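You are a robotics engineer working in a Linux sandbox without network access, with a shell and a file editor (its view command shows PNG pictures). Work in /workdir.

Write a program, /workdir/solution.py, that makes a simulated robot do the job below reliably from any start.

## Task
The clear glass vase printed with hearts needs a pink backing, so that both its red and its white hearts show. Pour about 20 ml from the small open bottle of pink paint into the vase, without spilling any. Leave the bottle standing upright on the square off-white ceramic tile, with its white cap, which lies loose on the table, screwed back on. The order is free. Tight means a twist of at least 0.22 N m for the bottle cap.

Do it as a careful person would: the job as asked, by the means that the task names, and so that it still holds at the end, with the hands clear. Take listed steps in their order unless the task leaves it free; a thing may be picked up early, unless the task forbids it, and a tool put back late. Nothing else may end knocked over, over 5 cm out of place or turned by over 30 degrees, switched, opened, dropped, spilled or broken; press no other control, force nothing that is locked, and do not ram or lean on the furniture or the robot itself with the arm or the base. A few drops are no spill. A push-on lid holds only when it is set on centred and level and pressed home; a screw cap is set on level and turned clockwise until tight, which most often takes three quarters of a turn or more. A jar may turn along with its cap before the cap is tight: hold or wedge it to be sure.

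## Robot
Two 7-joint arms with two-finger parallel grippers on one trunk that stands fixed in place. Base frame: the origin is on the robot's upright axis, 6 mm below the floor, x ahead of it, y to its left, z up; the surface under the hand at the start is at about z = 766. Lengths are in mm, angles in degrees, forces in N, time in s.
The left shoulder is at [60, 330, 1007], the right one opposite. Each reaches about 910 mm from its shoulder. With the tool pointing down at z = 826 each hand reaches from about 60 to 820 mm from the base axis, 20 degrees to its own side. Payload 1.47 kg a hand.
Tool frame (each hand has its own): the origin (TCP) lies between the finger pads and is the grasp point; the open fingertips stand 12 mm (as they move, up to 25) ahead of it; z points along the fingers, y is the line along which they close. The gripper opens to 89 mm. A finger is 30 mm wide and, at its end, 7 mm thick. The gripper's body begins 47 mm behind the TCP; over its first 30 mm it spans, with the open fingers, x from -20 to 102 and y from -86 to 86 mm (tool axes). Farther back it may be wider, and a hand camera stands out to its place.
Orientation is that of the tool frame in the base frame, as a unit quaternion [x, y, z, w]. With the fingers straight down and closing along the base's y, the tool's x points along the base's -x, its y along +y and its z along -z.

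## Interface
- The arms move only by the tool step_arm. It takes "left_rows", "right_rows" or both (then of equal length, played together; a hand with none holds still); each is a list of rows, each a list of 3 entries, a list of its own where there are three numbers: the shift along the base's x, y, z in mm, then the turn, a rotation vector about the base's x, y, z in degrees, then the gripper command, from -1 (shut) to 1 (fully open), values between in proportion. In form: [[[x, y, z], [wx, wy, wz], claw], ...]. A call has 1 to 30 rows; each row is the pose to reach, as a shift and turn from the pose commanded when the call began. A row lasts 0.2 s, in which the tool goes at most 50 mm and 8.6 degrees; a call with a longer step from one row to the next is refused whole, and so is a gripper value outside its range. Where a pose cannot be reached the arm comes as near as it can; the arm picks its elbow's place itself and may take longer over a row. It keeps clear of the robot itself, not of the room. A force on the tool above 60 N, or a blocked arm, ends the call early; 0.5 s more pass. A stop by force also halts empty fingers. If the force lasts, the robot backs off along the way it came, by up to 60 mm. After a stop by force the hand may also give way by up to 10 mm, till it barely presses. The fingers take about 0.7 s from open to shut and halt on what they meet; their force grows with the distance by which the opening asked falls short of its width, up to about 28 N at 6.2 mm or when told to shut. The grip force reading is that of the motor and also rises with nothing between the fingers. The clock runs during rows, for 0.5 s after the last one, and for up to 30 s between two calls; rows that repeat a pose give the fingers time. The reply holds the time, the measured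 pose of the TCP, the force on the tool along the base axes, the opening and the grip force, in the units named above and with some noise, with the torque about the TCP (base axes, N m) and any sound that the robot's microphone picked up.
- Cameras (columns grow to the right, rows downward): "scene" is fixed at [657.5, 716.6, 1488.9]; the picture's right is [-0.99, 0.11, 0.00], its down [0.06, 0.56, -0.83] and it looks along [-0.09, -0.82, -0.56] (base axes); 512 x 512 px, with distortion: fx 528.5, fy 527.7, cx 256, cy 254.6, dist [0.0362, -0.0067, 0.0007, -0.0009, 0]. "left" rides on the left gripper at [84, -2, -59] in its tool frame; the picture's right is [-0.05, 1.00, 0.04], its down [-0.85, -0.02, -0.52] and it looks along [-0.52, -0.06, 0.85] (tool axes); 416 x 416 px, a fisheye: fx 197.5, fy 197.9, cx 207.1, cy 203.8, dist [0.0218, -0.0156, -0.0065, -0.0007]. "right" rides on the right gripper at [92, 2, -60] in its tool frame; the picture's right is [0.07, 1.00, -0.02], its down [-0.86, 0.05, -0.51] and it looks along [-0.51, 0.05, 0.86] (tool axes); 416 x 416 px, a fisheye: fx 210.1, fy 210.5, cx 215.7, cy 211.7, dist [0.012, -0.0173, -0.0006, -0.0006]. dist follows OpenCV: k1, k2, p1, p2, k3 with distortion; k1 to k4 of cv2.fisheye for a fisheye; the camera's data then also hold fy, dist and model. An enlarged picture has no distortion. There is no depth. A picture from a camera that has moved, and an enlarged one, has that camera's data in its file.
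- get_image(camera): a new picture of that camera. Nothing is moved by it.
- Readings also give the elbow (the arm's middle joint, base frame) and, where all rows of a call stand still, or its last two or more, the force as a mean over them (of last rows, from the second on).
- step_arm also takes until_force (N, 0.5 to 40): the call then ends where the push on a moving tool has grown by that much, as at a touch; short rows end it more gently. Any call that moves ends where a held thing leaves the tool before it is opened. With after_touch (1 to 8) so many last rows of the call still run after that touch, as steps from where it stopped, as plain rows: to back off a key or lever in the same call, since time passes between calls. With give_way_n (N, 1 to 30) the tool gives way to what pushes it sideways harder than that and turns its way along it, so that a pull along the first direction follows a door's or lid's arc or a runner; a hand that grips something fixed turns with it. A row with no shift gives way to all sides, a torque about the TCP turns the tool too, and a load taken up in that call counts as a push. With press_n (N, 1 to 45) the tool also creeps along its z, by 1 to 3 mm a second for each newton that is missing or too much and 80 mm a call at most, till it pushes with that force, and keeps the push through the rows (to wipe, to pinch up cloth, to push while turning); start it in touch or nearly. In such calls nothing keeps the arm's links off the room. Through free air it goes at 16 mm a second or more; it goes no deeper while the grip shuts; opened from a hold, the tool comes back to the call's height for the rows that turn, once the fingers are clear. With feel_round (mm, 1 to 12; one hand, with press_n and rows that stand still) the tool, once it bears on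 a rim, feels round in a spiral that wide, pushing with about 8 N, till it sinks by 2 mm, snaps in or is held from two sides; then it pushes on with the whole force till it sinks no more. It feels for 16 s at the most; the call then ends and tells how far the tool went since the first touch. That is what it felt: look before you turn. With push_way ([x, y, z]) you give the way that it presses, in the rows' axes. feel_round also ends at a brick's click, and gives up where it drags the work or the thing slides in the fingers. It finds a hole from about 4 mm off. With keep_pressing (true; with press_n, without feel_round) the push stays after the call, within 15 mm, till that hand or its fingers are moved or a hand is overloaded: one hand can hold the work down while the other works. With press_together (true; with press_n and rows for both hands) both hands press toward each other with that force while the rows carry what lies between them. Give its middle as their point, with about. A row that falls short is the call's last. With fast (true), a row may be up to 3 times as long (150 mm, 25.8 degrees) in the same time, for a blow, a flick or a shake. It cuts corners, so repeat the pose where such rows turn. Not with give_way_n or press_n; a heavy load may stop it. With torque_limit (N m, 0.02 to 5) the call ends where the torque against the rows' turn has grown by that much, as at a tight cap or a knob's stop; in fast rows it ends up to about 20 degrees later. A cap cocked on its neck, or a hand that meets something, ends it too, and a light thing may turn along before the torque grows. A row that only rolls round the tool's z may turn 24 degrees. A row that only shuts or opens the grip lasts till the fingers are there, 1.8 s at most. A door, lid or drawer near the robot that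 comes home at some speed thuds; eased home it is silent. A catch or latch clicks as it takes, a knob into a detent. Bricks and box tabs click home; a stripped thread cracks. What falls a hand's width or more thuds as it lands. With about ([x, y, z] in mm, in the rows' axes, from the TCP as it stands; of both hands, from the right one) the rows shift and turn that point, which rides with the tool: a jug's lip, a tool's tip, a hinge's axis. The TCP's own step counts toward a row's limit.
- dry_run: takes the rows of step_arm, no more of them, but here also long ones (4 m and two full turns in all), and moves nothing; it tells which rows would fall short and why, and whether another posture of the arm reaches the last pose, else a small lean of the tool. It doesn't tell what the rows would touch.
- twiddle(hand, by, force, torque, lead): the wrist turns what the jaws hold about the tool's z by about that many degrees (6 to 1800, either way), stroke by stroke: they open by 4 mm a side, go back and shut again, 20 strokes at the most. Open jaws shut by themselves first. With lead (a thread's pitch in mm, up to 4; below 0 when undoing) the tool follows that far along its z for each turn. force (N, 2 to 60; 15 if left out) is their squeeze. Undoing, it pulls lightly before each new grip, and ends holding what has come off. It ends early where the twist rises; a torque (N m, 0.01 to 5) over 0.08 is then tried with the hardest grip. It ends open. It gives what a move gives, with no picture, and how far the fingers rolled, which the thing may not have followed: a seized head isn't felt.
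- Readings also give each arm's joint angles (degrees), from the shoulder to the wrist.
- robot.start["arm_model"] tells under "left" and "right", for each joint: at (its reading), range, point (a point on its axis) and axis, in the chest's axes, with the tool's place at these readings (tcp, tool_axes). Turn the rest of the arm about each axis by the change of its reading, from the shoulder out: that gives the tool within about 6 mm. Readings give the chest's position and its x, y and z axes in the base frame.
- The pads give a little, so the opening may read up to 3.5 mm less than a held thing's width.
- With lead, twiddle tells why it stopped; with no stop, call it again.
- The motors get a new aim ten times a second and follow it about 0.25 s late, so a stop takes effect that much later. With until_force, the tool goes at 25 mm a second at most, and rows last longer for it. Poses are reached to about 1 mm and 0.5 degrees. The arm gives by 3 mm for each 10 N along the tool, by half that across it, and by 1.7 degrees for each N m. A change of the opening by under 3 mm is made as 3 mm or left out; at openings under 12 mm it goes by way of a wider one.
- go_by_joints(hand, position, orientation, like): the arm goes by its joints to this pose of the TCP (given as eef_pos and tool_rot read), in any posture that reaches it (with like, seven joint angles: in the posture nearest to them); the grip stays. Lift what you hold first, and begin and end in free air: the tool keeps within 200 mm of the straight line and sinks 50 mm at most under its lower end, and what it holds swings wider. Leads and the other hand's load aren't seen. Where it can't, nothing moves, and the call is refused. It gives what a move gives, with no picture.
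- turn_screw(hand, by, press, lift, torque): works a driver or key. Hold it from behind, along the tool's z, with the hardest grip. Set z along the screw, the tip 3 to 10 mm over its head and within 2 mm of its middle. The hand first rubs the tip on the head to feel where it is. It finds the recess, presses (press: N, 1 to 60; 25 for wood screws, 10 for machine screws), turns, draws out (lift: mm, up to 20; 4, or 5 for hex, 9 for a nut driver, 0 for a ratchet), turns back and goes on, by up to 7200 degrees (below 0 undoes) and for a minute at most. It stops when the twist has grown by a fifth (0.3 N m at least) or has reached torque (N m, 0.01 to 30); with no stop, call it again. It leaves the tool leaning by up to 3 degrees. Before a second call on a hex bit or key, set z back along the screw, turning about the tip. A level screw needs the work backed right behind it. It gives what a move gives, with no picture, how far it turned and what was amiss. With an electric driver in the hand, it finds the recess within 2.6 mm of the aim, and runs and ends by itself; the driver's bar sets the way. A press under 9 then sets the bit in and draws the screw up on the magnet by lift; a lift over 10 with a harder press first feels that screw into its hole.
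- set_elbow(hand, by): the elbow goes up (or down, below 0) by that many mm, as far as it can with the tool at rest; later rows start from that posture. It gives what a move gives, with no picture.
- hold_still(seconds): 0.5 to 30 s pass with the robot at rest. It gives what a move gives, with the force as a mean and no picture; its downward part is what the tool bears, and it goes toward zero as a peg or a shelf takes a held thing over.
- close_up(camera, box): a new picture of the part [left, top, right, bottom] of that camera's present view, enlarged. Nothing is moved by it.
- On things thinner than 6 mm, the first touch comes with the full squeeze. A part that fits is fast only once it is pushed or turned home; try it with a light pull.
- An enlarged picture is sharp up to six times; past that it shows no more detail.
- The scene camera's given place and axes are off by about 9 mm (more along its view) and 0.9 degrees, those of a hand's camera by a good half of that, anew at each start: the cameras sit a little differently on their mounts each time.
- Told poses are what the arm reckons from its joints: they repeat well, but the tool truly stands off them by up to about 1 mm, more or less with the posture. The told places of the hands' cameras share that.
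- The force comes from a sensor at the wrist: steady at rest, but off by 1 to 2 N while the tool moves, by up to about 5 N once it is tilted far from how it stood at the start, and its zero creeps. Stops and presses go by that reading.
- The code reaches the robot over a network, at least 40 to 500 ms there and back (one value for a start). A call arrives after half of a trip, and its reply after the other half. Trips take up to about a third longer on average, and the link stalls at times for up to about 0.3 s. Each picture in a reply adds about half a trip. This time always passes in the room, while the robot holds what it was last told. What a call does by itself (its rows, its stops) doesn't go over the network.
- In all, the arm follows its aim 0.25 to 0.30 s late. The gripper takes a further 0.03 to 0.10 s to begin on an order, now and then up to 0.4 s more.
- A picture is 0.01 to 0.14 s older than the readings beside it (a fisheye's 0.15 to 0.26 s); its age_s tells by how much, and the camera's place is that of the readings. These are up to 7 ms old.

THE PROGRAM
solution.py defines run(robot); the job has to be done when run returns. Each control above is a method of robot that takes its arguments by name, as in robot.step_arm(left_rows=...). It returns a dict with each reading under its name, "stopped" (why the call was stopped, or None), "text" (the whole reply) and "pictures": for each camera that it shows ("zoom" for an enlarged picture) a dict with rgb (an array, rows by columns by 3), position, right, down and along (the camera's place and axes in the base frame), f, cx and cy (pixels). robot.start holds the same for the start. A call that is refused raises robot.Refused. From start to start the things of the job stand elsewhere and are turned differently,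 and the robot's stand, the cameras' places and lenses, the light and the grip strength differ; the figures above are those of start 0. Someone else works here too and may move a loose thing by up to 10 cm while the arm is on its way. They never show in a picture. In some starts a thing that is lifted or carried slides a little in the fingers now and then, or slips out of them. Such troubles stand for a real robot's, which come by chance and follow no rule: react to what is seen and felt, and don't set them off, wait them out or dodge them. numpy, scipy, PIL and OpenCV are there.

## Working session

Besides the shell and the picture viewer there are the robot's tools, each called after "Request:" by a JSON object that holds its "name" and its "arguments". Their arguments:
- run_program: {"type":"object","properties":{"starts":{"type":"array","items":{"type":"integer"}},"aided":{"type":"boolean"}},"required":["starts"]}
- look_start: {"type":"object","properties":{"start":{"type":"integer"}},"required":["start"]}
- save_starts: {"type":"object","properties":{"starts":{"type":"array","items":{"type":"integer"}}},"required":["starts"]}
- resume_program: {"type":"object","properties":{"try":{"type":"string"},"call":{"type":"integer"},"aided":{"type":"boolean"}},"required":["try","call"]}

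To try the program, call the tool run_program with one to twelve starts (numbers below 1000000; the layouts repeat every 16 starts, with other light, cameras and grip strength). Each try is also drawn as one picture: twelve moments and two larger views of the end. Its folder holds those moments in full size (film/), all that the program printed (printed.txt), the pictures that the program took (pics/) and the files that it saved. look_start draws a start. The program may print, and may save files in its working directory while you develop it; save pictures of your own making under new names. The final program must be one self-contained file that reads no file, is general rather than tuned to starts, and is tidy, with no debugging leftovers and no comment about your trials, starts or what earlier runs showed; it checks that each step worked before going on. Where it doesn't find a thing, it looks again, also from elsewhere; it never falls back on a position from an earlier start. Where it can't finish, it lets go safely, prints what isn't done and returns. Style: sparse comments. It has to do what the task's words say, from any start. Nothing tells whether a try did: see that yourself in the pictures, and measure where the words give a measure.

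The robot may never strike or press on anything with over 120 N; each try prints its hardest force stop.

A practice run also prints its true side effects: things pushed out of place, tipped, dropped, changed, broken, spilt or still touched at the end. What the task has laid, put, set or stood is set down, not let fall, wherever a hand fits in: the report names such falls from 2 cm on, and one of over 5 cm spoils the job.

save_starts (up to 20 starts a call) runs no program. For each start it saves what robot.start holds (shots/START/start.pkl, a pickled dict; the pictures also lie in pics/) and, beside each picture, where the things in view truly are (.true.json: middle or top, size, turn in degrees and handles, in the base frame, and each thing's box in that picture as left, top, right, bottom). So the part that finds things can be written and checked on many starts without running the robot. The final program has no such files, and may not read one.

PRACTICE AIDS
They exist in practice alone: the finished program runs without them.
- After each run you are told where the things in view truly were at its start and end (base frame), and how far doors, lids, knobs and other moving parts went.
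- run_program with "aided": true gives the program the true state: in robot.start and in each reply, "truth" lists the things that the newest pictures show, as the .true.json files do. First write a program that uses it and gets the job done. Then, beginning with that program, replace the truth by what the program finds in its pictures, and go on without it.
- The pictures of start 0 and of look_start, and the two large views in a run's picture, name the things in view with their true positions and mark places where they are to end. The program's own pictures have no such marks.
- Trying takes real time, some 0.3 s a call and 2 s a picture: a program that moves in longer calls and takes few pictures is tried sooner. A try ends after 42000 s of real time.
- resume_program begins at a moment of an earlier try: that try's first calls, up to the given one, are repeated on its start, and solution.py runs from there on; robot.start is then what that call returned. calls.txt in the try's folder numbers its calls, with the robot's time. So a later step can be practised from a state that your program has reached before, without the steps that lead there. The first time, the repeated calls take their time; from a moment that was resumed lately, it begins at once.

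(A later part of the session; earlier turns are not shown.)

Request:
{"name": "run_program", "arguments": {"starts": [96,97,98,99,101,102,103,104], "aided": true}}

```text
start 96: the program ran to its end; ended at 141 s after 92 calls; force stops 0; side effects: none; picture: runs/011_start96/film.png
truly, at the start (base frame, mm): paint bottle middle [648.0, -239.0, 807.0], turned 173.0 degrees; heart print vase middle [894.0, -250.0, 839.0], turned 59.0 degrees; ceramic tile middle [570.0, 128.0, 769.0], turned 149.0 degrees; string art plaque middle [602.0, -389.0, 922.0], turned 171.0 degrees; bottle cap middle [494.0, -164.0, 778.0], turned -151.0 degrees
truly, at the end (base frame, mm): paint bottle middle [569.0, 129.0, 813.0], turned -142.0 degrees; heart print vase middle [894.0, -250.0, 839.0], turned 59.0 degrees; ceramic tile middle [570.0, 128.0, 769.0], turned 149.0 degrees; bottle cap middle [569.0, 129.0, 855.0], turned 142.0 degrees; teaspoon middle [646.0, 260.0, 773.0], turned -11.0 degrees; gem bowl middle [789.0, 166.0, 805.0], turned -107.0 degrees; white paper sheet middle [696.0, 402.0, 766.0], its own corners [[553.0, 506.0, 766.0], [559.0, 290.0, 766.0], [838.0, 297.0, 766.0], [832.0, 513.0, 766.0]], 100% lying open; sponge middle [635.0, 578.0, 782.0]; LED tea light middle [897.0, 98.0, 783.0], turned -60.0 degrees; paint dish middle [900.0, 301.0, 779.0], turned -63.0 degrees; white paper strip middle [404.0, 524.0, 766.0], its own corners [[355.0, 667.0, 766.0], [328.0, 394.0, 766.0], [453.0, 382.0, 766.0], [479.0, 655.0, 766.0]], 100% lying open; LED tea light middle [922.0, 185.0, 783.0], turned -65.0 degrees
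truly, parts that move: butterfly box flap turns from 0 (shut) to 95 (open) degrees: -0 at the start, -0 to -0 on the way, -0 at the end; butterfly box lid turns from 0 (shut) to 115 (open) degrees: -0 at the start, -0 to -0 on the way, -0 at the end; bead case lid turns from 0 (shut) to 130 (open) degrees: -0 at the start, -0 to -0 on the way, -0 at the end; rose print box flap turns from 0 (shut) to 95 (open) degrees: 0 at the start, 0 to 0 on the way, 0 at the end; rose print box lid turns from 0 (shut) to 115 (open) degrees: -0 at the start, -0 to -0 on the way, -0 at the end
cap-bottle [ 0.  1. 78.] 0 0 [ -0.3   0.8 -17.9] [ 0.  0. 41.]
touch [  0.6  -0.4 101.9]
the twist at the wrist rose to the torque asked for : 456.0 strokes: 5  [-0.1 -0.4 98.5]
cap-bottle [ 0.  0. 41.] 0 0 [ 1.  0. 39.]
set [-0.5  0.7 69.1]
real 206

start 97: the program ran to its end; ended at 136 s after 92 calls; force stops 0; side effects: none; picture: runs/011_start97/film.png
truly, at the start (base frame, mm): paint bottle middle [720.0, -83.0, 797.0], turned 165.0 degrees; heart print vase middle [816.0, -154.0, 829.0], turned 35.0 degrees; ceramic tile middle [542.0, -43.0, 759.0], turned 108.0 degrees; bottle cap middle [443.0, -193.0, 768.0], turned -114.0 degrees; string art plaque middle [589.0, -412.0, 919.0], turned 171.0 degrees
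truly, at the end (base frame, mm): paint bottle middle [543.0, -44.0, 803.0], turned 180.0 degrees; heart print vase middle [796.0, -89.0, 829.0], turned 35.0 degrees; ceramic tile middle [542.0, -43.0, 759.0], turned 108.0 degrees; bottle cap middle [543.0, -44.0, 845.0], turned 164.0 degrees; teaspoon middle [637.0, 237.0, 763.0], turned 0.0 degrees; white paper sheet middle [658.0, 377.0, 756.0], its own corners [[517.0, 483.0, 756.0], [519.0, 267.0, 756.0], [798.0, 270.0, 756.0], [796.0, 486.0, 756.0]], 100% lying open; gem bowl middle [757.0, 138.0, 795.0], turned -136.0 degrees; sponge middle [600.0, 554.0, 772.0]; string art plaque middle [589.0, -412.0, 919.0], turned 171.0 degrees; butterfly box flap middle [616.0, -369.0, 812.0], turned to -0.0 degrees (shut 0.0, open 95.0); paint dish middle [866.0, 263.0, 769.0], turned -141.0 degrees; paint brush middle [646.0, -337.0, 760.0], turned -11.0 degrees; flat back gem middle [802.0, 520.0, 763.0], turned -49.0 degrees; LED tea light middle [878.0, 178.0, 773.0], turned -76.0 degrees; flat back gem middle [784.0, 538.0, 763.0], turned 136.0 degrees; white paper strip middle [368.0, 504.0, 756.0], its own corners [[321.0, 648.0, 756.0], [290.0, 374.0, 756.0], [415.0, 360.0, 756.0], [445.0, 634.0, 756.0]], 100% lying open
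truly, parts that move: butterfly box flap turns from 0 (shut) to 95 (open) degrees: -0 at the start, -0 to -0 on the way, -0 at the end; butterfly box lid turns from 0 (shut) to 115 (open) degrees: -0 at the start, -0 to -0 on the way, -0 at the end; rose print box flap turns from 0 (shut) to 95 (open) degrees: 0 at the start, 0 to 0 on the way, 0 at the end; rose print box lid turns from 0 (shut) to 115 (open) degrees: -0 at the start, -0 to -0 on the way, -0 at the end
MOVED b_mid heart print vase [816.0, -154.0, 829.0] [796.0, -89.0, 829.0] 0
cap-bottle [ 1. -1. 80.] 0 0 [  0.9  -0.3 -16.1] [ 0.  1. 41.]
touch [ -1.1   1.  101.8]
the twist at the wrist rose to the torque asked for : 450.0 strokes: 5  [-0.5  2.1 98.7]
cap-bottle [ 0.  0. 41.] 0 0 [ 0.  1. 40.]
POSTURE tile [ 22.  -1.   9. 119.   0.  37.  -0.] [ 31.  -1.   0. 119.  -0.  37.   0.]
set [ 0.8 -0.1 68.9]
real 206

start 98: the program ran to its end; ended at 143 s after 91 calls; force stops 0; side effects: none; picture: runs/011_start98/film.png
truly, at the start (base frame, mm): paint bottle middle [522.0, -279.0, 811.0], turned -117.0 degrees; heart print vase middle [909.0, -197.0, 843.0], turned -108.0 degrees; ceramic tile middle [659.0, -108.0, 773.0], turned -27.0 degrees; string art plaque middle [599.0, -427.0, 932.0], turned 168.0 degrees; easel strut middle [591.0, -467.0, 906.0], turned to 45.2 degrees (shut 0.0, open 45.0)
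truly, at the end (base frame, mm): paint bottle middle [658.0, -106.0, 817.0], turned -89.0 degrees; heart print vase middle [909.0, -197.0, 843.0], turned -108.0 degrees; ceramic tile middle [659.0, -108.0, 773.0], turned -27.0 degrees; bottle cap middle [658.0, -106.0, 859.0], turned 124.0 degrees; teaspoon middle [652.0, 218.0, 777.0], turned 2.0 degrees; white paper sheet middle [698.0, 358.0, 770.0], its own corners [[561.0, 470.0, 770.0], [555.0, 254.0, 770.0], [834.0, 246.0, 770.0], [840.0, 462.0, 770.0]], 100% lying open; gem bowl middle [771.0, 102.0, 809.0], turned -133.0 degrees; string art plaque middle [599.0, -427.0, 932.0], turned 168.0 degrees; butterfly box flap middle [627.0, -386.0, 826.0], turned to -0.0 degrees (shut 0.0, open 95.0); paint brush middle [653.0, -348.0, 774.0], turned -1.0 degrees; LED tea light middle [890.0, 66.0, 787.0], turned -116.0 degrees; sponge middle [588.0, 568.0, 786.0]; butterfly box lid middle [621.0, -460.0, 855.0], turned to -0.0 degrees (shut 0.0, open 115.0); white paper strip middle [413.0, 496.0, 770.0], its own corners [[372.0, 641.0, 770.0], [331.0, 369.0, 770.0], [454.0, 351.0, 770.0], [495.0, 623.0, 770.0]], 100% lying open; paint dish middle [900.0, 234.0, 783.0], turned -36.0 degrees; round bead case middle [769.0, -509.0, 912.0], turned -95.0 degrees
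truly, parts that move: easel strut turns from 0 (shut) to 45 (open) degrees: 45.2 at the start, 45.2 to 45.2 on the way, 45.2 at the end; butterfly box flap turns from 0 (shut) to 95 (open) degrees: -0 at the start, -0 to -0 on the way, -0 at the end; butterfly box lid turns from 0 (shut) to 115 (open) degrees: -0 at the start, -0 to -0 on the way, -0 at the end; bead case lid turns from 0 (shut) to 130 (open) degrees: -0 at the start, -0 to -0 on the way, -0 at the end; rose print box flap turns from 0 (shut) to 95 (open) degrees: 0 at the start, 0 to 0 on the way, 0 at the end; rose print box lid turns from 0 (shut) to 115 (open) degrees: -0 at the start, -0 to -0 on the way, -0 at the end
cap-bottle [ 1. -1. 80.] 0 1 [  0.1   1.2 -16.9] [-1.  2. 40.]
touch [ -0.5   0.9 100.2]
the twist at the wrist rose to the torque asked for : 449.0 strokes: 5  [ 0.   0.6 96.1]
cap-bottle [ 0.  0. 42.] 0 0 [ 0.  2. 37.]
set [ 0.2  0.3 67.5]
real 213

start 99: the program ran to its end; ended at 140 s after 92 calls; force stops 0; side effects: none; picture: runs/011_start99/film.png
truly, at the start (base frame, mm): paint bottle middle [625.0, -165.0, 797.0], turned 160.0 degrees; heart print vase middle [805.0, -98.0, 829.0], turned 82.0 degrees; ceramic tile middle [598.0, 48.0, 759.0], turned 115.0 degrees; bottle cap middle [484.0, -169.0, 768.0], turned -88.0 degrees; string art plaque middle [629.0, -394.0, 916.0], turned 175.0 degrees
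truly, at the end (base frame, mm): paint bottle middle [598.0, 49.0, 803.0], turned 167.0 degrees; heart print vase middle [805.0, -98.0, 829.0], turned 82.0 degrees; ceramic tile middle [599.0, 48.0, 759.0], turned 115.0 degrees; bottle cap middle [598.0, 49.0, 845.0], turned 17.0 degrees; gem bowl middle [753.0, 147.0, 795.0], turned -140.0 degrees; teaspoon middle [665.0, 262.0, 763.0], turned 1.0 degrees; white paper sheet middle [682.0, 401.0, 756.0], its own corners [[538.0, 503.0, 756.0], [547.0, 287.0, 756.0], [826.0, 299.0, 756.0], [816.0, 515.0, 756.0]], 100% lying open; LED tea light middle [902.0, 112.0, 773.0], turned -121.0 degrees; paint dish middle [896.0, 312.0, 769.0], turned -31.0 degrees; sponge middle [570.0, 603.0, 772.0]; white paper strip middle [388.0, 519.0, 756.0], its own corners [[336.0, 661.0, 756.0], [315.0, 387.0, 756.0], [439.0, 377.0, 756.0], [461.0, 651.0, 756.0]], 100% lying open; LED tea light middle [914.0, 190.0, 773.0], turned -134.0 degrees; flat back gem middle [821.0, 549.0, 763.0], turned -48.0 degrees; flat back gem middle [802.0, 567.0, 763.0], turned 137.0 degrees
truly, parts that move: butterfly box flap turns from 0 (shut) to 95 (open) degrees: -0 at the start, -0 to -0 on the way, -0 at the end; butterfly box lid turns from 0 (shut) to 115 (open) degrees: -0 at the start, -0 to -0 on the way, -0 at the end; bead case lid turns from 0 (shut) to 130 (open) degrees: -0 at the start, -0 to -0 on the way, -0 at the end; rose print box flap turns from 0 (shut) to 95 (open) degrees: 0 at the start, 0 to 0 on the way, 0 at the end
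cap-bottle [ 0.  2. 79.] 0 1 [ -0.2   1.1 -16.8] [ 0. -1. 41.]
touch [  0.5  -2.  110.1]
the twist at the wrist rose to the torque asked for : 605.0 strokes: 6  [  1.2   1.1 106. ]
cap-bottle [ 0.  0. 42.] 0 0 [-1.  3. 40.]
set [ 0.8  0.7 69.3]
real 202

start 101: the program ran to its end; ended at 130 s after 92 calls; force stops 0; side effects: none; picture: runs/011_start101/film.png
truly, at the start (base frame, mm): paint bottle middle [611.0, -249.0, 801.0], turned 19.0 degrees; heart print vase middle [897.0, -347.0, 833.0], turned -12.0 degrees; ceramic tile middle [659.0, -114.0, 763.0], turned 3.0 degrees; bottle cap middle [475.0, -257.0, 772.0], turned -74.0 degrees; string art plaque middle [605.0, -506.0, 923.0], turned 166.0 degrees; easel strut middle [595.0, -546.0, 897.0], turned to 45.2 degrees (shut 0.0, open 45.0)
truly, at the end (base frame, mm): paint bottle middle [660.0, -114.0, 807.0], turned 27.0 degrees; heart print vase middle [897.0, -347.0, 833.0], turned -12.0 degrees; ceramic tile middle [659.0, -114.0, 763.0], turned 3.0 degrees; bottle cap middle [660.0, -114.0, 849.0], turned -164.0 degrees; gem bowl middle [823.0, 33.0, 799.0], turned -142.0 degrees; white paper sheet middle [734.0, 275.0, 760.0], its own corners [[602.0, 392.0, 760.0], [588.0, 176.0, 760.0], [866.0, 158.0, 760.0], [881.0, 373.0, 760.0]], 100% lying open; sponge middle [691.0, 456.0, 776.0]; teaspoon middle [703.0, 113.0, 767.0], turned 13.0 degrees; white paper strip middle [455.0, 424.0, 760.0], its own corners [[420.0, 571.0, 760.0], [368.0, 301.0, 760.0], [491.0, 277.0, 760.0], [542.0, 547.0, 760.0]], 100% lying open; paint brush middle [673.0, -424.0, 764.0], turned -2.0 degrees; butterfly box flap middle [635.0, -466.0, 816.0], turned to -0.0 degrees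 (shut 0.0, open 95.0); string art plaque middle [605.0, -506.0, 923.0], turned 166.0 degrees; flat back gem middle [872.0, 426.0, 766.0], turned 131.0 degrees; LED tea light middle [971.0, 18.0, 777.0], turned -110.0 degrees; flat back gem middle [889.0, 406.0, 766.0], turned -54.0 degrees; flat back gem middle [882.0, 450.0, 766.0], turned 94.0 degrees
truly, parts that move: easel strut turns from 0 (shut) to 45 (open) degrees: 45.2 at the start, 45.2 to 45.2 on the way, 45.2 at the end; butterfly box flap turns from 0 (shut) to 95 (open) degrees: -0 at the start, -0 to -0 on the way, -0 at the end; butterfly box lid turns from 0 (shut) to 115 (open) degrees: -0 at the start, -0 to -0 on the way, -0 at the end; bead case lid turns from 0 (shut) to 130 (open) degrees: -0 at the start, -0 to -0 on the way, -0 at the end; rose print box flap turns from 0 (shut) to 95 (open) degrees: 0 at the start, 0 to 0 on the way, 0 at the end; rose print box lid turns from 0 (shut) to 115 (open) degrees: -0 at the start, -0 to -0 on the way, -0 at the end
POSTURE capv [ 22.   1. -12. 118.   0.  60.  -1.] [ 10.   1.   0. 118.   0.  60.  -0.]
cap-bottle [ 0. -1. 78.] 0 0 [  0.    0.1 -17.8] [ 0.  1. 41.]
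touch [  0.2   1.2 101.7]
the twist at the wrist rose to the torque asked for : 451.0 strokes: 5  [ 1.   2.4 97.5]
cap-bottle [ 1.  0. 42.] 0 0 [-1.  3. 38.]
set [ 0.  -0.1 69. ]
real 196

start 102: the program ran to its end; ended at 152 s after 91 calls; force stops 0; side effects: none; picture: runs/011_start102/film.png
truly, at the start (base frame, mm): paint bottle middle [665.0, -43.0, 809.0], turned -142.0 degrees; heart print vase middle [812.0, 54.0, 840.0], turned -101.0 degrees; ceramic tile middle [536.0, -11.0, 770.0], turned 176.0 degrees
truly, at the end (base frame, mm): paint bottle middle [536.0, -10.0, 815.0], turned -136.0 degrees; heart print vase middle [812.0, 54.0, 840.0], turned -101.0 degrees; ceramic tile middle [536.0, -11.0, 770.0], turned 176.0 degrees; bottle cap middle [536.0, -10.0, 857.0], turned 161.0 degrees; teaspoon middle [644.0, 288.0, 774.0], turned 0.0 degrees; white paper sheet middle [665.0, 423.0, 768.0], its own corners [[516.0, 517.0, 768.0], [537.0, 302.0, 768.0], [815.0, 329.0, 768.0], [794.0, 544.0, 768.0]], 100% lying open; gem bowl middle [798.0, 221.0, 807.0], turned -71.0 degrees; string art plaque middle [655.0, -358.0, 930.0], turned 158.0 degrees; butterfly box flap middle [691.0, -323.0, 823.0], turned to -0.0 degrees (shut 0.0, open 95.0); paint dish middle [898.0, 334.0, 781.0], turned -94.0 degrees; paint brush middle [715.0, -289.0, 771.0], turned -6.0 degrees; sponge middle [611.0, 616.0, 784.0]; LED tea light middle [920.0, 230.0, 785.0], turned -112.0 degrees; LED tea light middle [900.0, 157.0, 785.0], turned -86.0 degrees; white paper strip middle [366.0, 525.0, 768.0], its own corners [[307.0, 664.0, 768.0], [300.0, 389.0, 768.0], [425.0, 386.0, 768.0], [432.0, 661.0, 768.0]], 100% lying open; butterfly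 box lid middle [672.0, -395.0, 853.0], turned to -0.0 degrees (shut 0.0, open 115.0)
truly, parts that move: butterfly box flap turns from 0 (shut) to 95 (open) degrees: -0 at the start, -0 to -0 on the way, -0 at the end; easel strut turns from 0 (shut) to 45 (open) degrees: 45.2 at the start, 45.2 to 45.2 on the way, 45.2 at the end; butterfly box lid turns from 0 (shut) to 115 (open) degrees: -0 at the start, -0 to -0 on the way, -0 at the end; bead case lid turns from 0 (shut) to 130 (open) degrees: -0 at the start, -0 to -0 on the way, -0 at the end
cap-bottle [ 1.  0. 79.] 0 0 [  0.3   0.3 -16.8] [-1.  0. 41.]
touch [ -0.8  -0.2 101.9]
the twist at the wrist rose to the torque asked for : 458.0 strokes: 5  [ 0.6  1.6 99.1]
cap-bottle [ 0.  0. 42.] 1 1 [-2.  3. 39.]
POSTURE tile [ 23.   1.  11. 115.  -0.  39.   0.] [ 34.   1.  -0. 115.  -0.  39.   0.]
set [ 0.1  0.4 68.6]
real 211

start 103: the program ran to its end; ended at 28 s after 31 calls; force stops 0; side effects: paint pink tipped; spilled 8 ml or g; spilled 8 ml, and the words allow no drop; something was spilt; picture: runs/011_start103/film.png
truly, at the start (base frame, mm): paint bottle middle [575.0, -222.0, 796.0], turned 20.0 degrees; heart print vase middle [681.0, -49.0, 827.0], turned 14.0 degrees; ceramic tile middle [512.0, 51.0, 758.0], turned 9.0 degrees; string art plaque middle [605.0, -394.0, 912.0], turned -177.0 degrees
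truly, at the end (base frame, mm): paint bottle middle [561.0, -286.0, 771.0], turned -7.0 degrees; heart print vase middle [681.0, -49.0, 827.0], turned 14.0 degrees; ceramic tile middle [512.0, 51.0, 758.0], turned 9.0 degrees; string art plaque middle [605.0, -394.0, 912.0], turned -177.0 degrees; butterfly box flap middle [622.0, -346.0, 811.0], turned to -0.0 degrees (shut 0.0, open 95.0); bottle cap middle [459.0, -158.0, 767.0], turned -136.0 degrees; paint brush middle [680.0, -294.0, 759.0], turned 12.0 degrees; butterfly box lid middle [635.0, -419.0, 840.0], turned to -0.0 degrees (shut 0.0, open 115.0); butterfly box middle [634.0, -418.0, 797.0], turned -170.0 degrees; round bead case middle [808.0, -447.0, 896.0], turned -88.0 degrees; bead case lid middle [808.0, -472.0, 916.0], turned to -0.0 degrees (shut 0.0, open 130.0); teaspoon middle [615.0, 268.0, 762.0], turned -7.0 degrees; white paper sheet middle [641.0, 406.0, 755.0], its own corners [[493.0, 502.0, 755.0], [511.0, 287.0, 755.0], [789.0, 310.0, 755.0], [771.0, 526.0, 755.0]], 100% lying open; gem bowl middle [741.0, 171.0, 794.0], turned -122.0 degrees; paint dish middle [861.0, 322.0, 768.0], turned -102.0 degrees; rose print box flap middle [945.0, -343.0, 827.0], turned to 0.0 degrees (shut 0.0, open 95.0)
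truly, parts that move: butterfly box flap turns from 0 (shut) to 95 (open) degrees: -0 at the start, -0 to -0 on the way, -0 at the end; butterfly box lid turns from 0 (shut) to 115 (open) degrees: -0 at the start, -0 to -0 on the way, -0 at the end; bead case lid turns from 0 (shut) to 130 (open) degrees: -0 at the start, -0 to -0 on the way, -0 at the end; rose print box flap turns from 0 (shut) to 95 (open) degrees: 0 at the start, 0 to 0 on the way, 0 at the end
STOP lift2 stopped in row 7 (right hand): the held thing left the tool; the commanded pose is now the [ 575.5 -222.6  937.8] 0.0 89.0
ENDED 
MOVED fail paint bottle [575.0, -222.0, 796.0] [561.0, -286.0, 771.0] 91
[([561.0, -286.0, 771.0], 91), ([681.0, -49.0, 827.0], 0), ([459.0, -158.0, 767.0], 0), ([512.0, 51.0, 758.0], 0)]
real 53

start 104: the program ran to its end; ended at 31 s after 31 calls; force stops 0; side effects: none; picture: runs/011_start104/film.png
truly, at the start (base frame, mm): paint bottle middle [689.0, -251.0, 797.0], turned 70.0 degrees; heart print vase middle [851.0, -256.0, 829.0], turned -118.0 degrees; ceramic tile middle [608.0, -9.0, 759.0], turned -126.0 degrees; string art plaque middle [625.0, -486.0, 918.0], turned 167.0 degrees; easel strut middle [616.0, -526.0, 893.0], turned to 45.2 degrees (shut 0.0, open 45.0); butterfly box lid middle [647.0, -519.0, 842.0], turned to -0.0 degrees (shut 0.0, open 115.0); butterfly box flap middle [654.0, -445.0, 812.0], turned to -0.0 degrees (shut 0.0, open 95.0)
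truly, at the end (base frame, mm): paint bottle middle [695.0, -250.0, 797.0], turned 61.0 degrees; heart print vase middle [851.0, -256.0, 829.0], turned -118.0 degrees; ceramic tile middle [608.0, -9.0, 759.0], turned -126.0 degrees; paint brush middle [694.0, -402.0, 760.0], turned -10.0 degrees; butterfly box flap middle [654.0, -445.0, 812.0], turned to -0.0 degrees (shut 0.0, open 95.0); bottle cap middle [500.0, -216.0, 768.0], turned -96.0 degrees; string art plaque middle [625.0, -486.0, 918.0], turned 167.0 degrees; butterfly box lid middle [647.0, -519.0, 842.0], turned to -0.0 degrees (shut 0.0, open 115.0); butterfly box middle [647.0, -518.0, 798.0], turned 174.0 degrees; round bead case middle [799.0, -552.0, 896.0], turned -96.0 degrees; bead case lid middle [797.0, -576.0, 915.0], turned to -0.0 degrees (shut 0.0, open 130.0); nozzle cap middle [991.0, -417.0, 865.0], turned -111.0 degrees; rose print box flap middle [950.0, -468.0, 828.0], turned to 0.0 degrees (shut 0.0, open 95.0); white paper sheet middle [750.0, 316.0, 756.0], its own corners [[616.0, 431.0, 756.0], [605.0, 215.0, 756.0], [883.0, 200.0, 756.0], [895.0, 416.0, 756.0]], 100% lying open; glue bottle middle [991.0, -417.0, 807.0], turned -111.0 degrees; sponge middle [704.0, 497.0, 772.0]
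truly, parts that move: easel strut turns from 0 (shut) to 45 (open) degrees: 45.2 at the start, 45.2 to 45.2 on the way, 45.2 at the end; butterfly box lid turns from 0 (shut) to 115 (open) degrees: -0 at the start, -0 to -0 on the way, -0 at the end; butterfly box flap turns from 0 (shut) to 95 (open) degrees: -0 at the start, -0 to -0 on the way, -0 at the end; bead case lid turns from 0 (shut) to 130 (open) degrees: -0 at the start, -0 to -0 on the way, -0 at the end; rose print box flap turns from 0 (shut) to 95 (open) degrees: 0 at the start, 0 to 0 on the way, 0 at the end
STOP lift2 stopped in row 6 (right hand): the held thing left the tool; the commanded pose is now the [ 688.8 -250.9  920.7] 0.0 88.8
ENDED 
MOVED fail paint bottle [689.0, -250.0, 797.0] [695.0, -250.0, 797.0] 0
[([695.0, -250.0, 797.0], 0), ([851.0, -256.0, 829.0], 0), ([500.0, -216.0, 768.0], 0), ([608.0, -9.0, 759.0], 0)]
real 47
```

```bash
cd /workdir && ls && ls my runs shots | head -150 && cat my/p1_geom.py my/p3_arm.py
```

```text
my
pics
runs
shots
solution.py
start0
my:
a.png
b.png
c.png
e1.py
e2.py
e3.py
e4.py
e5.py
e6.py
inhand.py
kin.py
lib0.py
mont.py
o.txt
o1.txt
p1_geom.py
p3_arm.py
pud.py
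simpost.py
tr.py
util.py

runs:
003_start1
004_start1
005_start3
006_start3
007_start35
008_start1
009_start3
010_start100
010_start105
011_start101
011_start102
011_start103
011_start104
011_start96
011_start97
011_start98
011_start99

shots:
0
1
10
11
12
13
14
15
16
17
18
19
2
20
21
22
23
24
25
26
27
28
29
3
30
31
32
33
34
35
4
5
6
7
8
9
"""Pour 20 ml of pink paint into the vase, cap the bottle and stand it on the tile."""
import cv2
import numpy as np
from scipy import ndimage
from scipy.optimize import brentq, least_squares
from scipy.spatial.transform import Rotation

UP = np.array([0.0, 0.0, 1.0])
LEVEL = np.eye(3)


class Trouble(Exception):
    """A step did not work."""


# ---------------------------------------------------------------- geometry

def norm(v):
    return np.linalg.norm(v, axis=-1)


def unit(v):
    v = np.asarray(v, float)
    return v / (norm(v)[..., None] + 1e-12)


def turn(degrees):
    return Rotation.from_rotvec(np.radians(degrees)).as_matrix()


def turn_of(matrix):
    return np.degrees(Rotation.from_matrix(matrix).as_rotvec())


def heading(degrees):
    a = np.radians(degrees)
    return np.stack([np.cos(a), np.sin(a), np.zeros_like(a)], -1)


def bearing(v):
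    return np.degrees(np.arctan2(v[1], v[0]))


def lean(axis):
    return np.degrees(np.arccos(np.clip(axis[2], -1, 1)))


def tool(yaw, dip):
    """Tool axes: fingers toward yaw and dip below level, closing level, camera on top."""
    c, s = np.cos(np.radians(dip)), np.sin(np.radians(dip))
    x, z = s * heading(yaw) + c * UP, c * heading(yaw) - s * UP
    return np.column_stack([x, np.cross(z, x), z])


def camera_axes(cam):
    return np.array([cam["right"], cam["down"], cam["along"]])


def project(cam, points):
    q = (np.asarray(points, float) - cam["position"]) @ camera_axes(cam).T
    if cam.get("model") == "fisheye":
        r = np.hypot(q[..., 0], q[..., 1]) + 1e-9
        t = np.arctan2(r, q[..., 2])
        k = t * np.polyval([*cam["dist"][::-1], 1], np.minimum(t, 1.4) ** 2) / r
        x, y = q[..., 0] * k, q[..., 1] * k
    else:
        depth = np.maximum(q[..., 2], 1.0)
        x, y = q[..., 0] / depth, q[..., 1] / depth
        if cam.get("model"):
            k1, k2, p1, p2, k3 = cam["dist"]
            r = np.minimum(x * x + y * y, 1.5)
            k = 1 + k1 * r + k2 * r ** 2 + k3 * r ** 3
            x, y = (x * k + 2 * p1 * x * y + p2 * (r + 2 * x * x),
                    y * k + 2 * p2 * x * y + p1 * (r + 2 * y * y))
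    return np.stack([cam["f"] * x + cam["cx"], cam.get("fy", cam["f"]) * y + cam["cy"]], -1)


# ---------------------------------------------------------------- arms

class Chain:
    """Kinematics of one arm."""

    def __init__(self, model, chest):
        self.at = np.array(model["at"])
        self.range = np.array(model["range"]).T
        self.points = np.array(model["point"]) + chest
        self.axes = unit(model["axis"])
        self.tcp = np.array(model["tcp"]) + chest
        self.tool = np.array(model["tool_axes"]).T
        self.shoulder = self.points[0]

    def forward(self, joints):
        R, shift, points = LEVEL, np.zeros(3), []
        for point, Q in zip(self.points, turn(self.axes * (joints - self.at)[:, None])):
            points.append(R @ point + shift)
            shift, R = shift + R @ (point - Q @ point), R @ Q
        return R @ self.tcp + shift, R @ self.tool, np.array(points)

    def posture(self, p, R, roll=0, seed=None):
        """Elbow-up joints for a pose, the forearm rolled by about roll, and by how much they miss."""
        def error(joints):
            p1, R1, _ = self.forward(joints)
            return np.r_[p1 - p, 5 * turn_of(R1 @ R.T), 0.03 * (joints[4] - roll), 0.01 * joints[2]]

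        if seed is None:
            seed = [self.axes[0, 2] * self.radial(p), 25, 0, 110, roll, 10, 0]
        fit = least_squares(error, seed, bounds=tuple(self.range), max_nfev=60)
        return fit.x, norm(fit.fun[:6])

    def radial(self, p):
        return bearing(p - self.shoulder)


class Hand:
    def __init__(self, robot, name, readings):
        self.robot, self.name, self.readings = robot, name, readings
        self.chain = Chain(robot.start["arm_model"][name], np.array(readings["chest position"]))
        self.claw = 1.0

    def read(self, key):
        return np.array(self.readings[f"{self.name}_{key}"], float)

    @property
    def p(self):
        return self.read("eef_pos")

    @property
    def R(self):
        return Rotation.from_quat(self.read("tool_rot")).as_matrix()

    @property
    def gap(self):
        return float(self.read("finger_gap"))

    def call(self, control, **arguments):
        reply = getattr(self.robot, control)(**arguments)
        self.readings.update(reply)
        return reply["stopped"] or ""

    def follow(self, poses, **options):
        """Go through the poses, one a row. Returns why the arm stopped early, or ''."""
        p0, R0 = self.p, self.R
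        for i in range(0, len(poses), 20):
            part = poses[i:i + 20]
            rows = [[(p - p0).tolist(), turn_of(R @ R0.T).tolist(), self.claw] for p, R in part]
            stopped = self.call("step_arm", **{self.name + "_rows": rows}, **options)
            if stopped:
                return stopped
            p0, R0 = part[-1]
        return ""

    def move(self, p, R=None, step=25, **options):
        p0, R0 = self.p, self.R
        twist = turn_of((R0 if R is None else R) @ R0.T)
        n = int(max(norm(p - p0) / step, norm(twist) / 7)) + 1
        return self.follow([(p0 + (p - p0) * t, turn(twist * t) @ R0)
                            for t in np.arange(1, n + 1) / n], **options)

    def swing(self, p, R, roll=0, seed=None):
        """Go through free air by the joints, into a known posture."""
        joints, _ = self.chain.posture(p, R, roll, seed)
        self.wanted = joints
        return self.call("go_by_joints", hand=self.name, position=p.tolist(),
                         orientation=Rotation.from_matrix(R).as_quat().tolist(), like=joints.tolist())

    def open_to(self, gap):
        self.claw = float(np.clip(gap / 44.4 - 1, -1, 1))
        return self.follow([(self.p, self.R)] * 2)
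```

```bash
cd /workdir && cat my/e6.py && cat my/util.py my/tr.py my/mont.py && nproc && free -g
```

```text
import pickle,time
def run(robot):
    rd=dict(robot.start); t0=time.time()
    Rt,Lf=Hand(robot,'right',rd),Hand(robot,'left',rd); H={'right':Rt,'left':Lf}
    ref={c:(h.p,h.R) for c,h in H.items()}
    ok=lambda t:not(t['name'] in('bottle cap','paint bottle') and t['centre'][0]>940)
    T={t['name']:t for t in robot.start['truth'] if ok(t)}; log=[]
    def keep(tag,c,r,k):
        for t in filter(ok,r['truth']):
            if t['name'] in T and t['name'] in N and norm(np.subtract(t['centre'],T[t['name']]['centre']))>5 and t['foot_top_z'][0]<z0+4: print('MOVED',tag,t['name'],T[t['name']]['centre'],t['centre'],t['tilt'])
            T[t['name']]=t
        log.append(dict(tag=tag,cam=c,pic=r['pictures'][k],hands={n:(h.p,h.R,h.gap) for n,h in H.items()},truth={n:T.get(n) for n in N}))
    def pic(tag,c): keep(tag,c,robot.get_image(camera=c),c)
    def zoom(tag,c,P,half):
        d=dict(robot.start['pictures'][c])
        if c in H:
            D=H[c].R@ref[c][1].T; d['position']=H[c].p+D@(d['position']-ref[c][0])
            for k in('right','down','along'): d[k]=D@d[k]
        u=project(d,P); k=d['f']*half/norm(P-d['position']); n=d['rgb'].shape[0]; k=min(k,n/2-1); u=np.clip(u,k,n-k)
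        keep(tag,c,robot.close_up(camera=c,box=[int(round(v)) for v in(u[0]-k,u[1]-k,u[0]+k,u[1]+k)]),'zoom')
    N=('paint bottle','heart print vase','bottle cap','ceramic tile')
    z0=T[N[0]]['foot_top_z'][0]
    at=lambda i:np.array(T[N[i]]['centre'][:2]+[z0])
    def ck(tag,s):
        if s and 'as much as was asked' not in s: print('STOP',tag,s[:90],Rt.p,Rt.gap,Lf.gap); raise Trouble
    def sw(tag,h,*a,**k):
        ck(tag,h.swing(*a,**k)); q=h.read('joint angles')
        if abs(q-h.wanted).max()>8: print('POSTURE',tag,np.round(q),np.round(h.wanted))
    try:
        for i,(z,hf) in enumerate(((42,70),(73,125),(12,45),(6,135))):
            if N[i] in T: zoom('s%d'%i,'scene',at(i)+UP*z,hf)
        for h,p in((Lf,np.array([700,160,1100.])),(Rt,np.array([700,-120,1100.]))):
            sw('survey',h,p,tool(h.chain.radial(p),45))
        for h in(Lf,Rt):
            pic('survey',h.name)
            for y in(-47,47): zoom('finger',h.name,h.p+h.R@[0,y,-3],32)
            zoom('survey_vase',h.name,at(1)+UP*73,110)
        pic('survey','scene')
        V=at(1); sw('aside',Lf,np.array([640,330,1100.]),tool(0,45))
        B=at(0); R=tool(Rt.chain.radial(B)-12,30); grip=lambda:at(0)+UP*52
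        Rt.open_to(66)
        sw('over',Rt,grip()+UP*170,R,roll=40)
        pic('b_high','right'); zoom('b_high_z','right',at(0)+UP*50,55)
        ck('b',Rt.move(grip()+UP*170,R)); ck('b',Rt.move(grip()+UP*70,R)); zoom('b_mid','right',at(0)+UP*65,35)
        ck('b',Rt.move(grip()+UP*70,R)); ck('b',Rt.move(grip(),R,step=12)); zoom('b_low','right',at(0)+UP*75,22)
        ck('shut',Rt.open_to(0)); m=Rt.R.T@(at(0)+UP*83-Rt.p); mouth=lambda:Rt.p+Rt.R@m
        0 and print('grip',Rt.gap,Rt.read('gripper_force'))
        zoom('b_held','right',mouth(),18)
        ck('lift1',Rt.move(Rt.p+UP*15,R,step=5))
        ck('lift2',Rt.move(Rt.p+UP*165,R,step=20)); zoom('b_held','right',mouth(),18)
        R=tool(Rt.chain.radial(V)-12,30); off=max(0,norm((V-Rt.chain.shoulder)[:2])-870)
        sw('hover',Rt,V-heading(Rt.chain.radial(V))*off+UP*260-R@m,R,roll=40)
        V=at(1); yl=Rt.chain.radial(V)-12-62; P=V-heading(yl)*270+UP*170
        while norm((P-Lf.chain.shoulder)[:2])>830: P=P-heading(yl)*10
        sw('watch',Lf,P,tool(Lf.chain.radial(P)-10,50),roll=0)
        zoom('b_held','right',mouth(),18); zoom('hover_vase','right',V+UP*146,70); zoom('hover_bottle','left',mouth()-UP*40,65); zoom('hover_vase','left',V+UP*73,110); pic('hover','scene')
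        F=np.array([575,-60,z0+200.]); R=tool(28,30); RL=tool(-62,0); hold=F+UP*9-RL[:,2]*5
        PARK=np.array([600,130,z0+230.])
        sw('park',Lf,PARK,tool(-45,0),roll=0,seed=[-45,90,85,140,0,-45,-90]); Lf.open_to(62)
        sw('hand',Rt,F+UP*83-R@m,R)
        ck('l',Lf.move(hold-RL[:,2]*75,RL)); zoom('hand_side','left',F+UP*40,55); zoom('b_held','right',mouth(),18)
        ck('l',Lf.move(hold,RL,step=15)); ck('lshut',Lf.open_to(0)); 0 and print('both',Lf.gap,Lf.read('contact_force'),Rt.read('contact_force'),np.round(Lf.read('joint angles')))
        ck('ropen',Rt.open_to(58)); ck('r',Rt.move(Rt.p+UP*75,R))
        ml=Lf.R.T@(F+UP*83-Lf.p); lm=lambda:Lf.p+Lf.R@ml
        zoom('l_held','left',lm()-UP*20,34)
        ck('l',Lf.move(PARK,tool(-45,0)))
        pic('parked','scene')
        if N[2] not in T: 
            sw('capv',Rt,np.array([540,-160,z0+260]),tool(20,90)); pic('c_find','right')
        K=at(2); y=Rt.chain.radial(K); R=tool(y,90)
        sw('capv',Rt,K+heading(y)*50+UP*190,R); pic('c_high','right'); zoom('c_high_z','right',at(2)+UP*12,45)
        ck('c',Rt.move(at(2)+UP*65,R)); zoom('c_mid','right',at(2)+UP*12,30)
        ck('c',Rt.move(at(2)+UP*65,R)); ck('c',Rt.move(at(2)+UP*29,R,step=10)); ck('cshut',Rt.open_to(0)); cp=lambda:Rt.p+Rt.R[:,2]*17
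        zoom('c_held','right',cp(),26)
        ck('clift1',Rt.move(Rt.p+UP*60,R,step=10)); ck('clift2',Rt.move(K+heading(y)*50+UP*190,R))
        R=tool(28,90); sw('scr',Rt,F+UP*(83+29+25),R)
        ck('l',Lf.move(hold,RL)); ck('l',Lf.move(hold,RL))
        zoom('c_held','right',cp(),26); zoom('mouth','right',lm()-UP*10,32); zoom('l_held','left',lm()-UP*20,34)
        c,b=np.array(T[N[2]]['centre']),np.array(T[N[0]]['centre']); print('cap-bottle',c-b,T[N[2]]['tilt'],T[N[0]]['tilt'],c-Rt.p,b-F)
        ck('r',Rt.move(Rt.p+(b-c)*[1,1,0]-UP*20,R,step=8)); ck('touch',Rt.move(Rt.p-UP*22,R,step=2,until_force=4)); print('touch',Rt.p-F)
        s=Rt.call('twiddle',hand='right',by=900,force=25,torque=0.28,lead=2.5)
        print(s,rd['text'].split('fingers rolled')[-1].split('stopped')[0].replace('\n',' '),Rt.p-F)
        zoom('capped','left',lm()-UP*12,36); zoom('capped','right',lm(),32)
        c,b=np.array(T[N[2]]['centre']),np.array(T[N[0]]['centre']); print('cap-bottle',c-b,T[N[2]]['tilt'],T[N[0]]['tilt'],b-F)
        Rt.open_to(50); ck('r',Rt.move(c+UP*17,R)); R=tool(28,65); ck('r',Rt.move(c+UP*14,R)); ck('r',Rt.move(b+UP*21,R,step=12)); ck('shut',Rt.open_to(0)); ck('lopen',Lf.open_to(62))
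        ck('l',Lf.move(hold-RL[:,2]*70,RL)); ck('l',Lf.move(np.array([600,300,z0+300]),tool(-25,20)))
        zoom('top_held','right',Rt.p+UP*10,32)
        L=at(3); y=Rt.chain.radial(L); R=tool(y,65)
        sw('tile',Rt,L+UP*260,R); pic('tile_high','right'); L=at(3)
        ck('t',Rt.move(L+UP*260,R)); ck('t',Rt.move(L+UP*95,R)); pic('tile_low','right')
        ck('t',Rt.move(L+UP*55,R,step=3,until_force=4)); print('set',Rt.p-L); Rt.open_to(60); ck('t',Rt.move(L+UP*260,R)); pic('end','right'); pic('end','scene')
    except (Trouble,robot.Refused) as e:
        print('ENDED',e); pic('fail','scene'); pic('fail','right'); print([(T[n]['centre'],T[n]['tilt']) for n in N if n in T])
    prev={}
    for e in log:
        for n in (N[0],N[2]):
            for h,(p,R,g) in e['hands'].items():
                t=e['truth'][n]
                if t and 20<g<36 and norm(t['centre']-p)<85:
                    d=R.T@(t['centre']-p); k=(n,h)
                    if k in prev and norm(prev[k]-d)>4: print('SLID',e['tag'],k,np.round(R@(d-prev[k])),t['tilt'])
                    prev[k]=d
                else: prev.pop((n,h),None)
    print('real',round(time.time()-t0))
    pickle.dump((robot.start,log),open('log.pkl','wb'))
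import sys; sys.path.insert(0,'/workdir/my')
from lib0 import *
from mont import mont
import glob
from PIL import Image
def load(f):
    c=json.load(open(f[:-4]+'.json'))
    for k in('position','right','down','along'): c[k]=np.array(c[k])
    c['rgb']=np.array(Image.open(f).convert('RGB')); return c
import json,pickle
def truth(s):
    seen={}
    for c in ['scene','left','right']:
        d=json.load(open(f'/workdir/shots/{s}/pics/000_{c}.true.json'))
        for t in d['things']: seen.setdefault(t['name'],t)
    return seen
def start(s): return pickle.load(open(f'/workdir/shots/{s}/start.pkl','rb'))
import sys
from PIL import Image
def mont(files,out,cols=3,scale=1.0):
    ims=[Image.open(f).convert('RGB') if isinstance(f,str) else Image.fromarray(f) for f in files]
    ims=[i.resize((int(i.width*scale),int(i.height*scale)),Image.LANCZOS) for i in ims]
    w=max(i.width for i in ims);h=max(i.height for i in ims)
    rows=(len(ims)+cols-1)//cols
    M=Image.new('RGB',(w*cols,h*rows))
    for k,i in enumerate(ims): M.paste(i,((k%cols)*w,(k//cols)*h))
    M.save(out)
if __name__=='__main__':
    mont(sys.argv[4:],sys.argv[1],int(sys.argv[2]),float(sys.argv[3]))
2
               total        used        free      shared  buff/cache   available
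Mem:               3           0           3           0           0           3
Swap:              0           0           0
```

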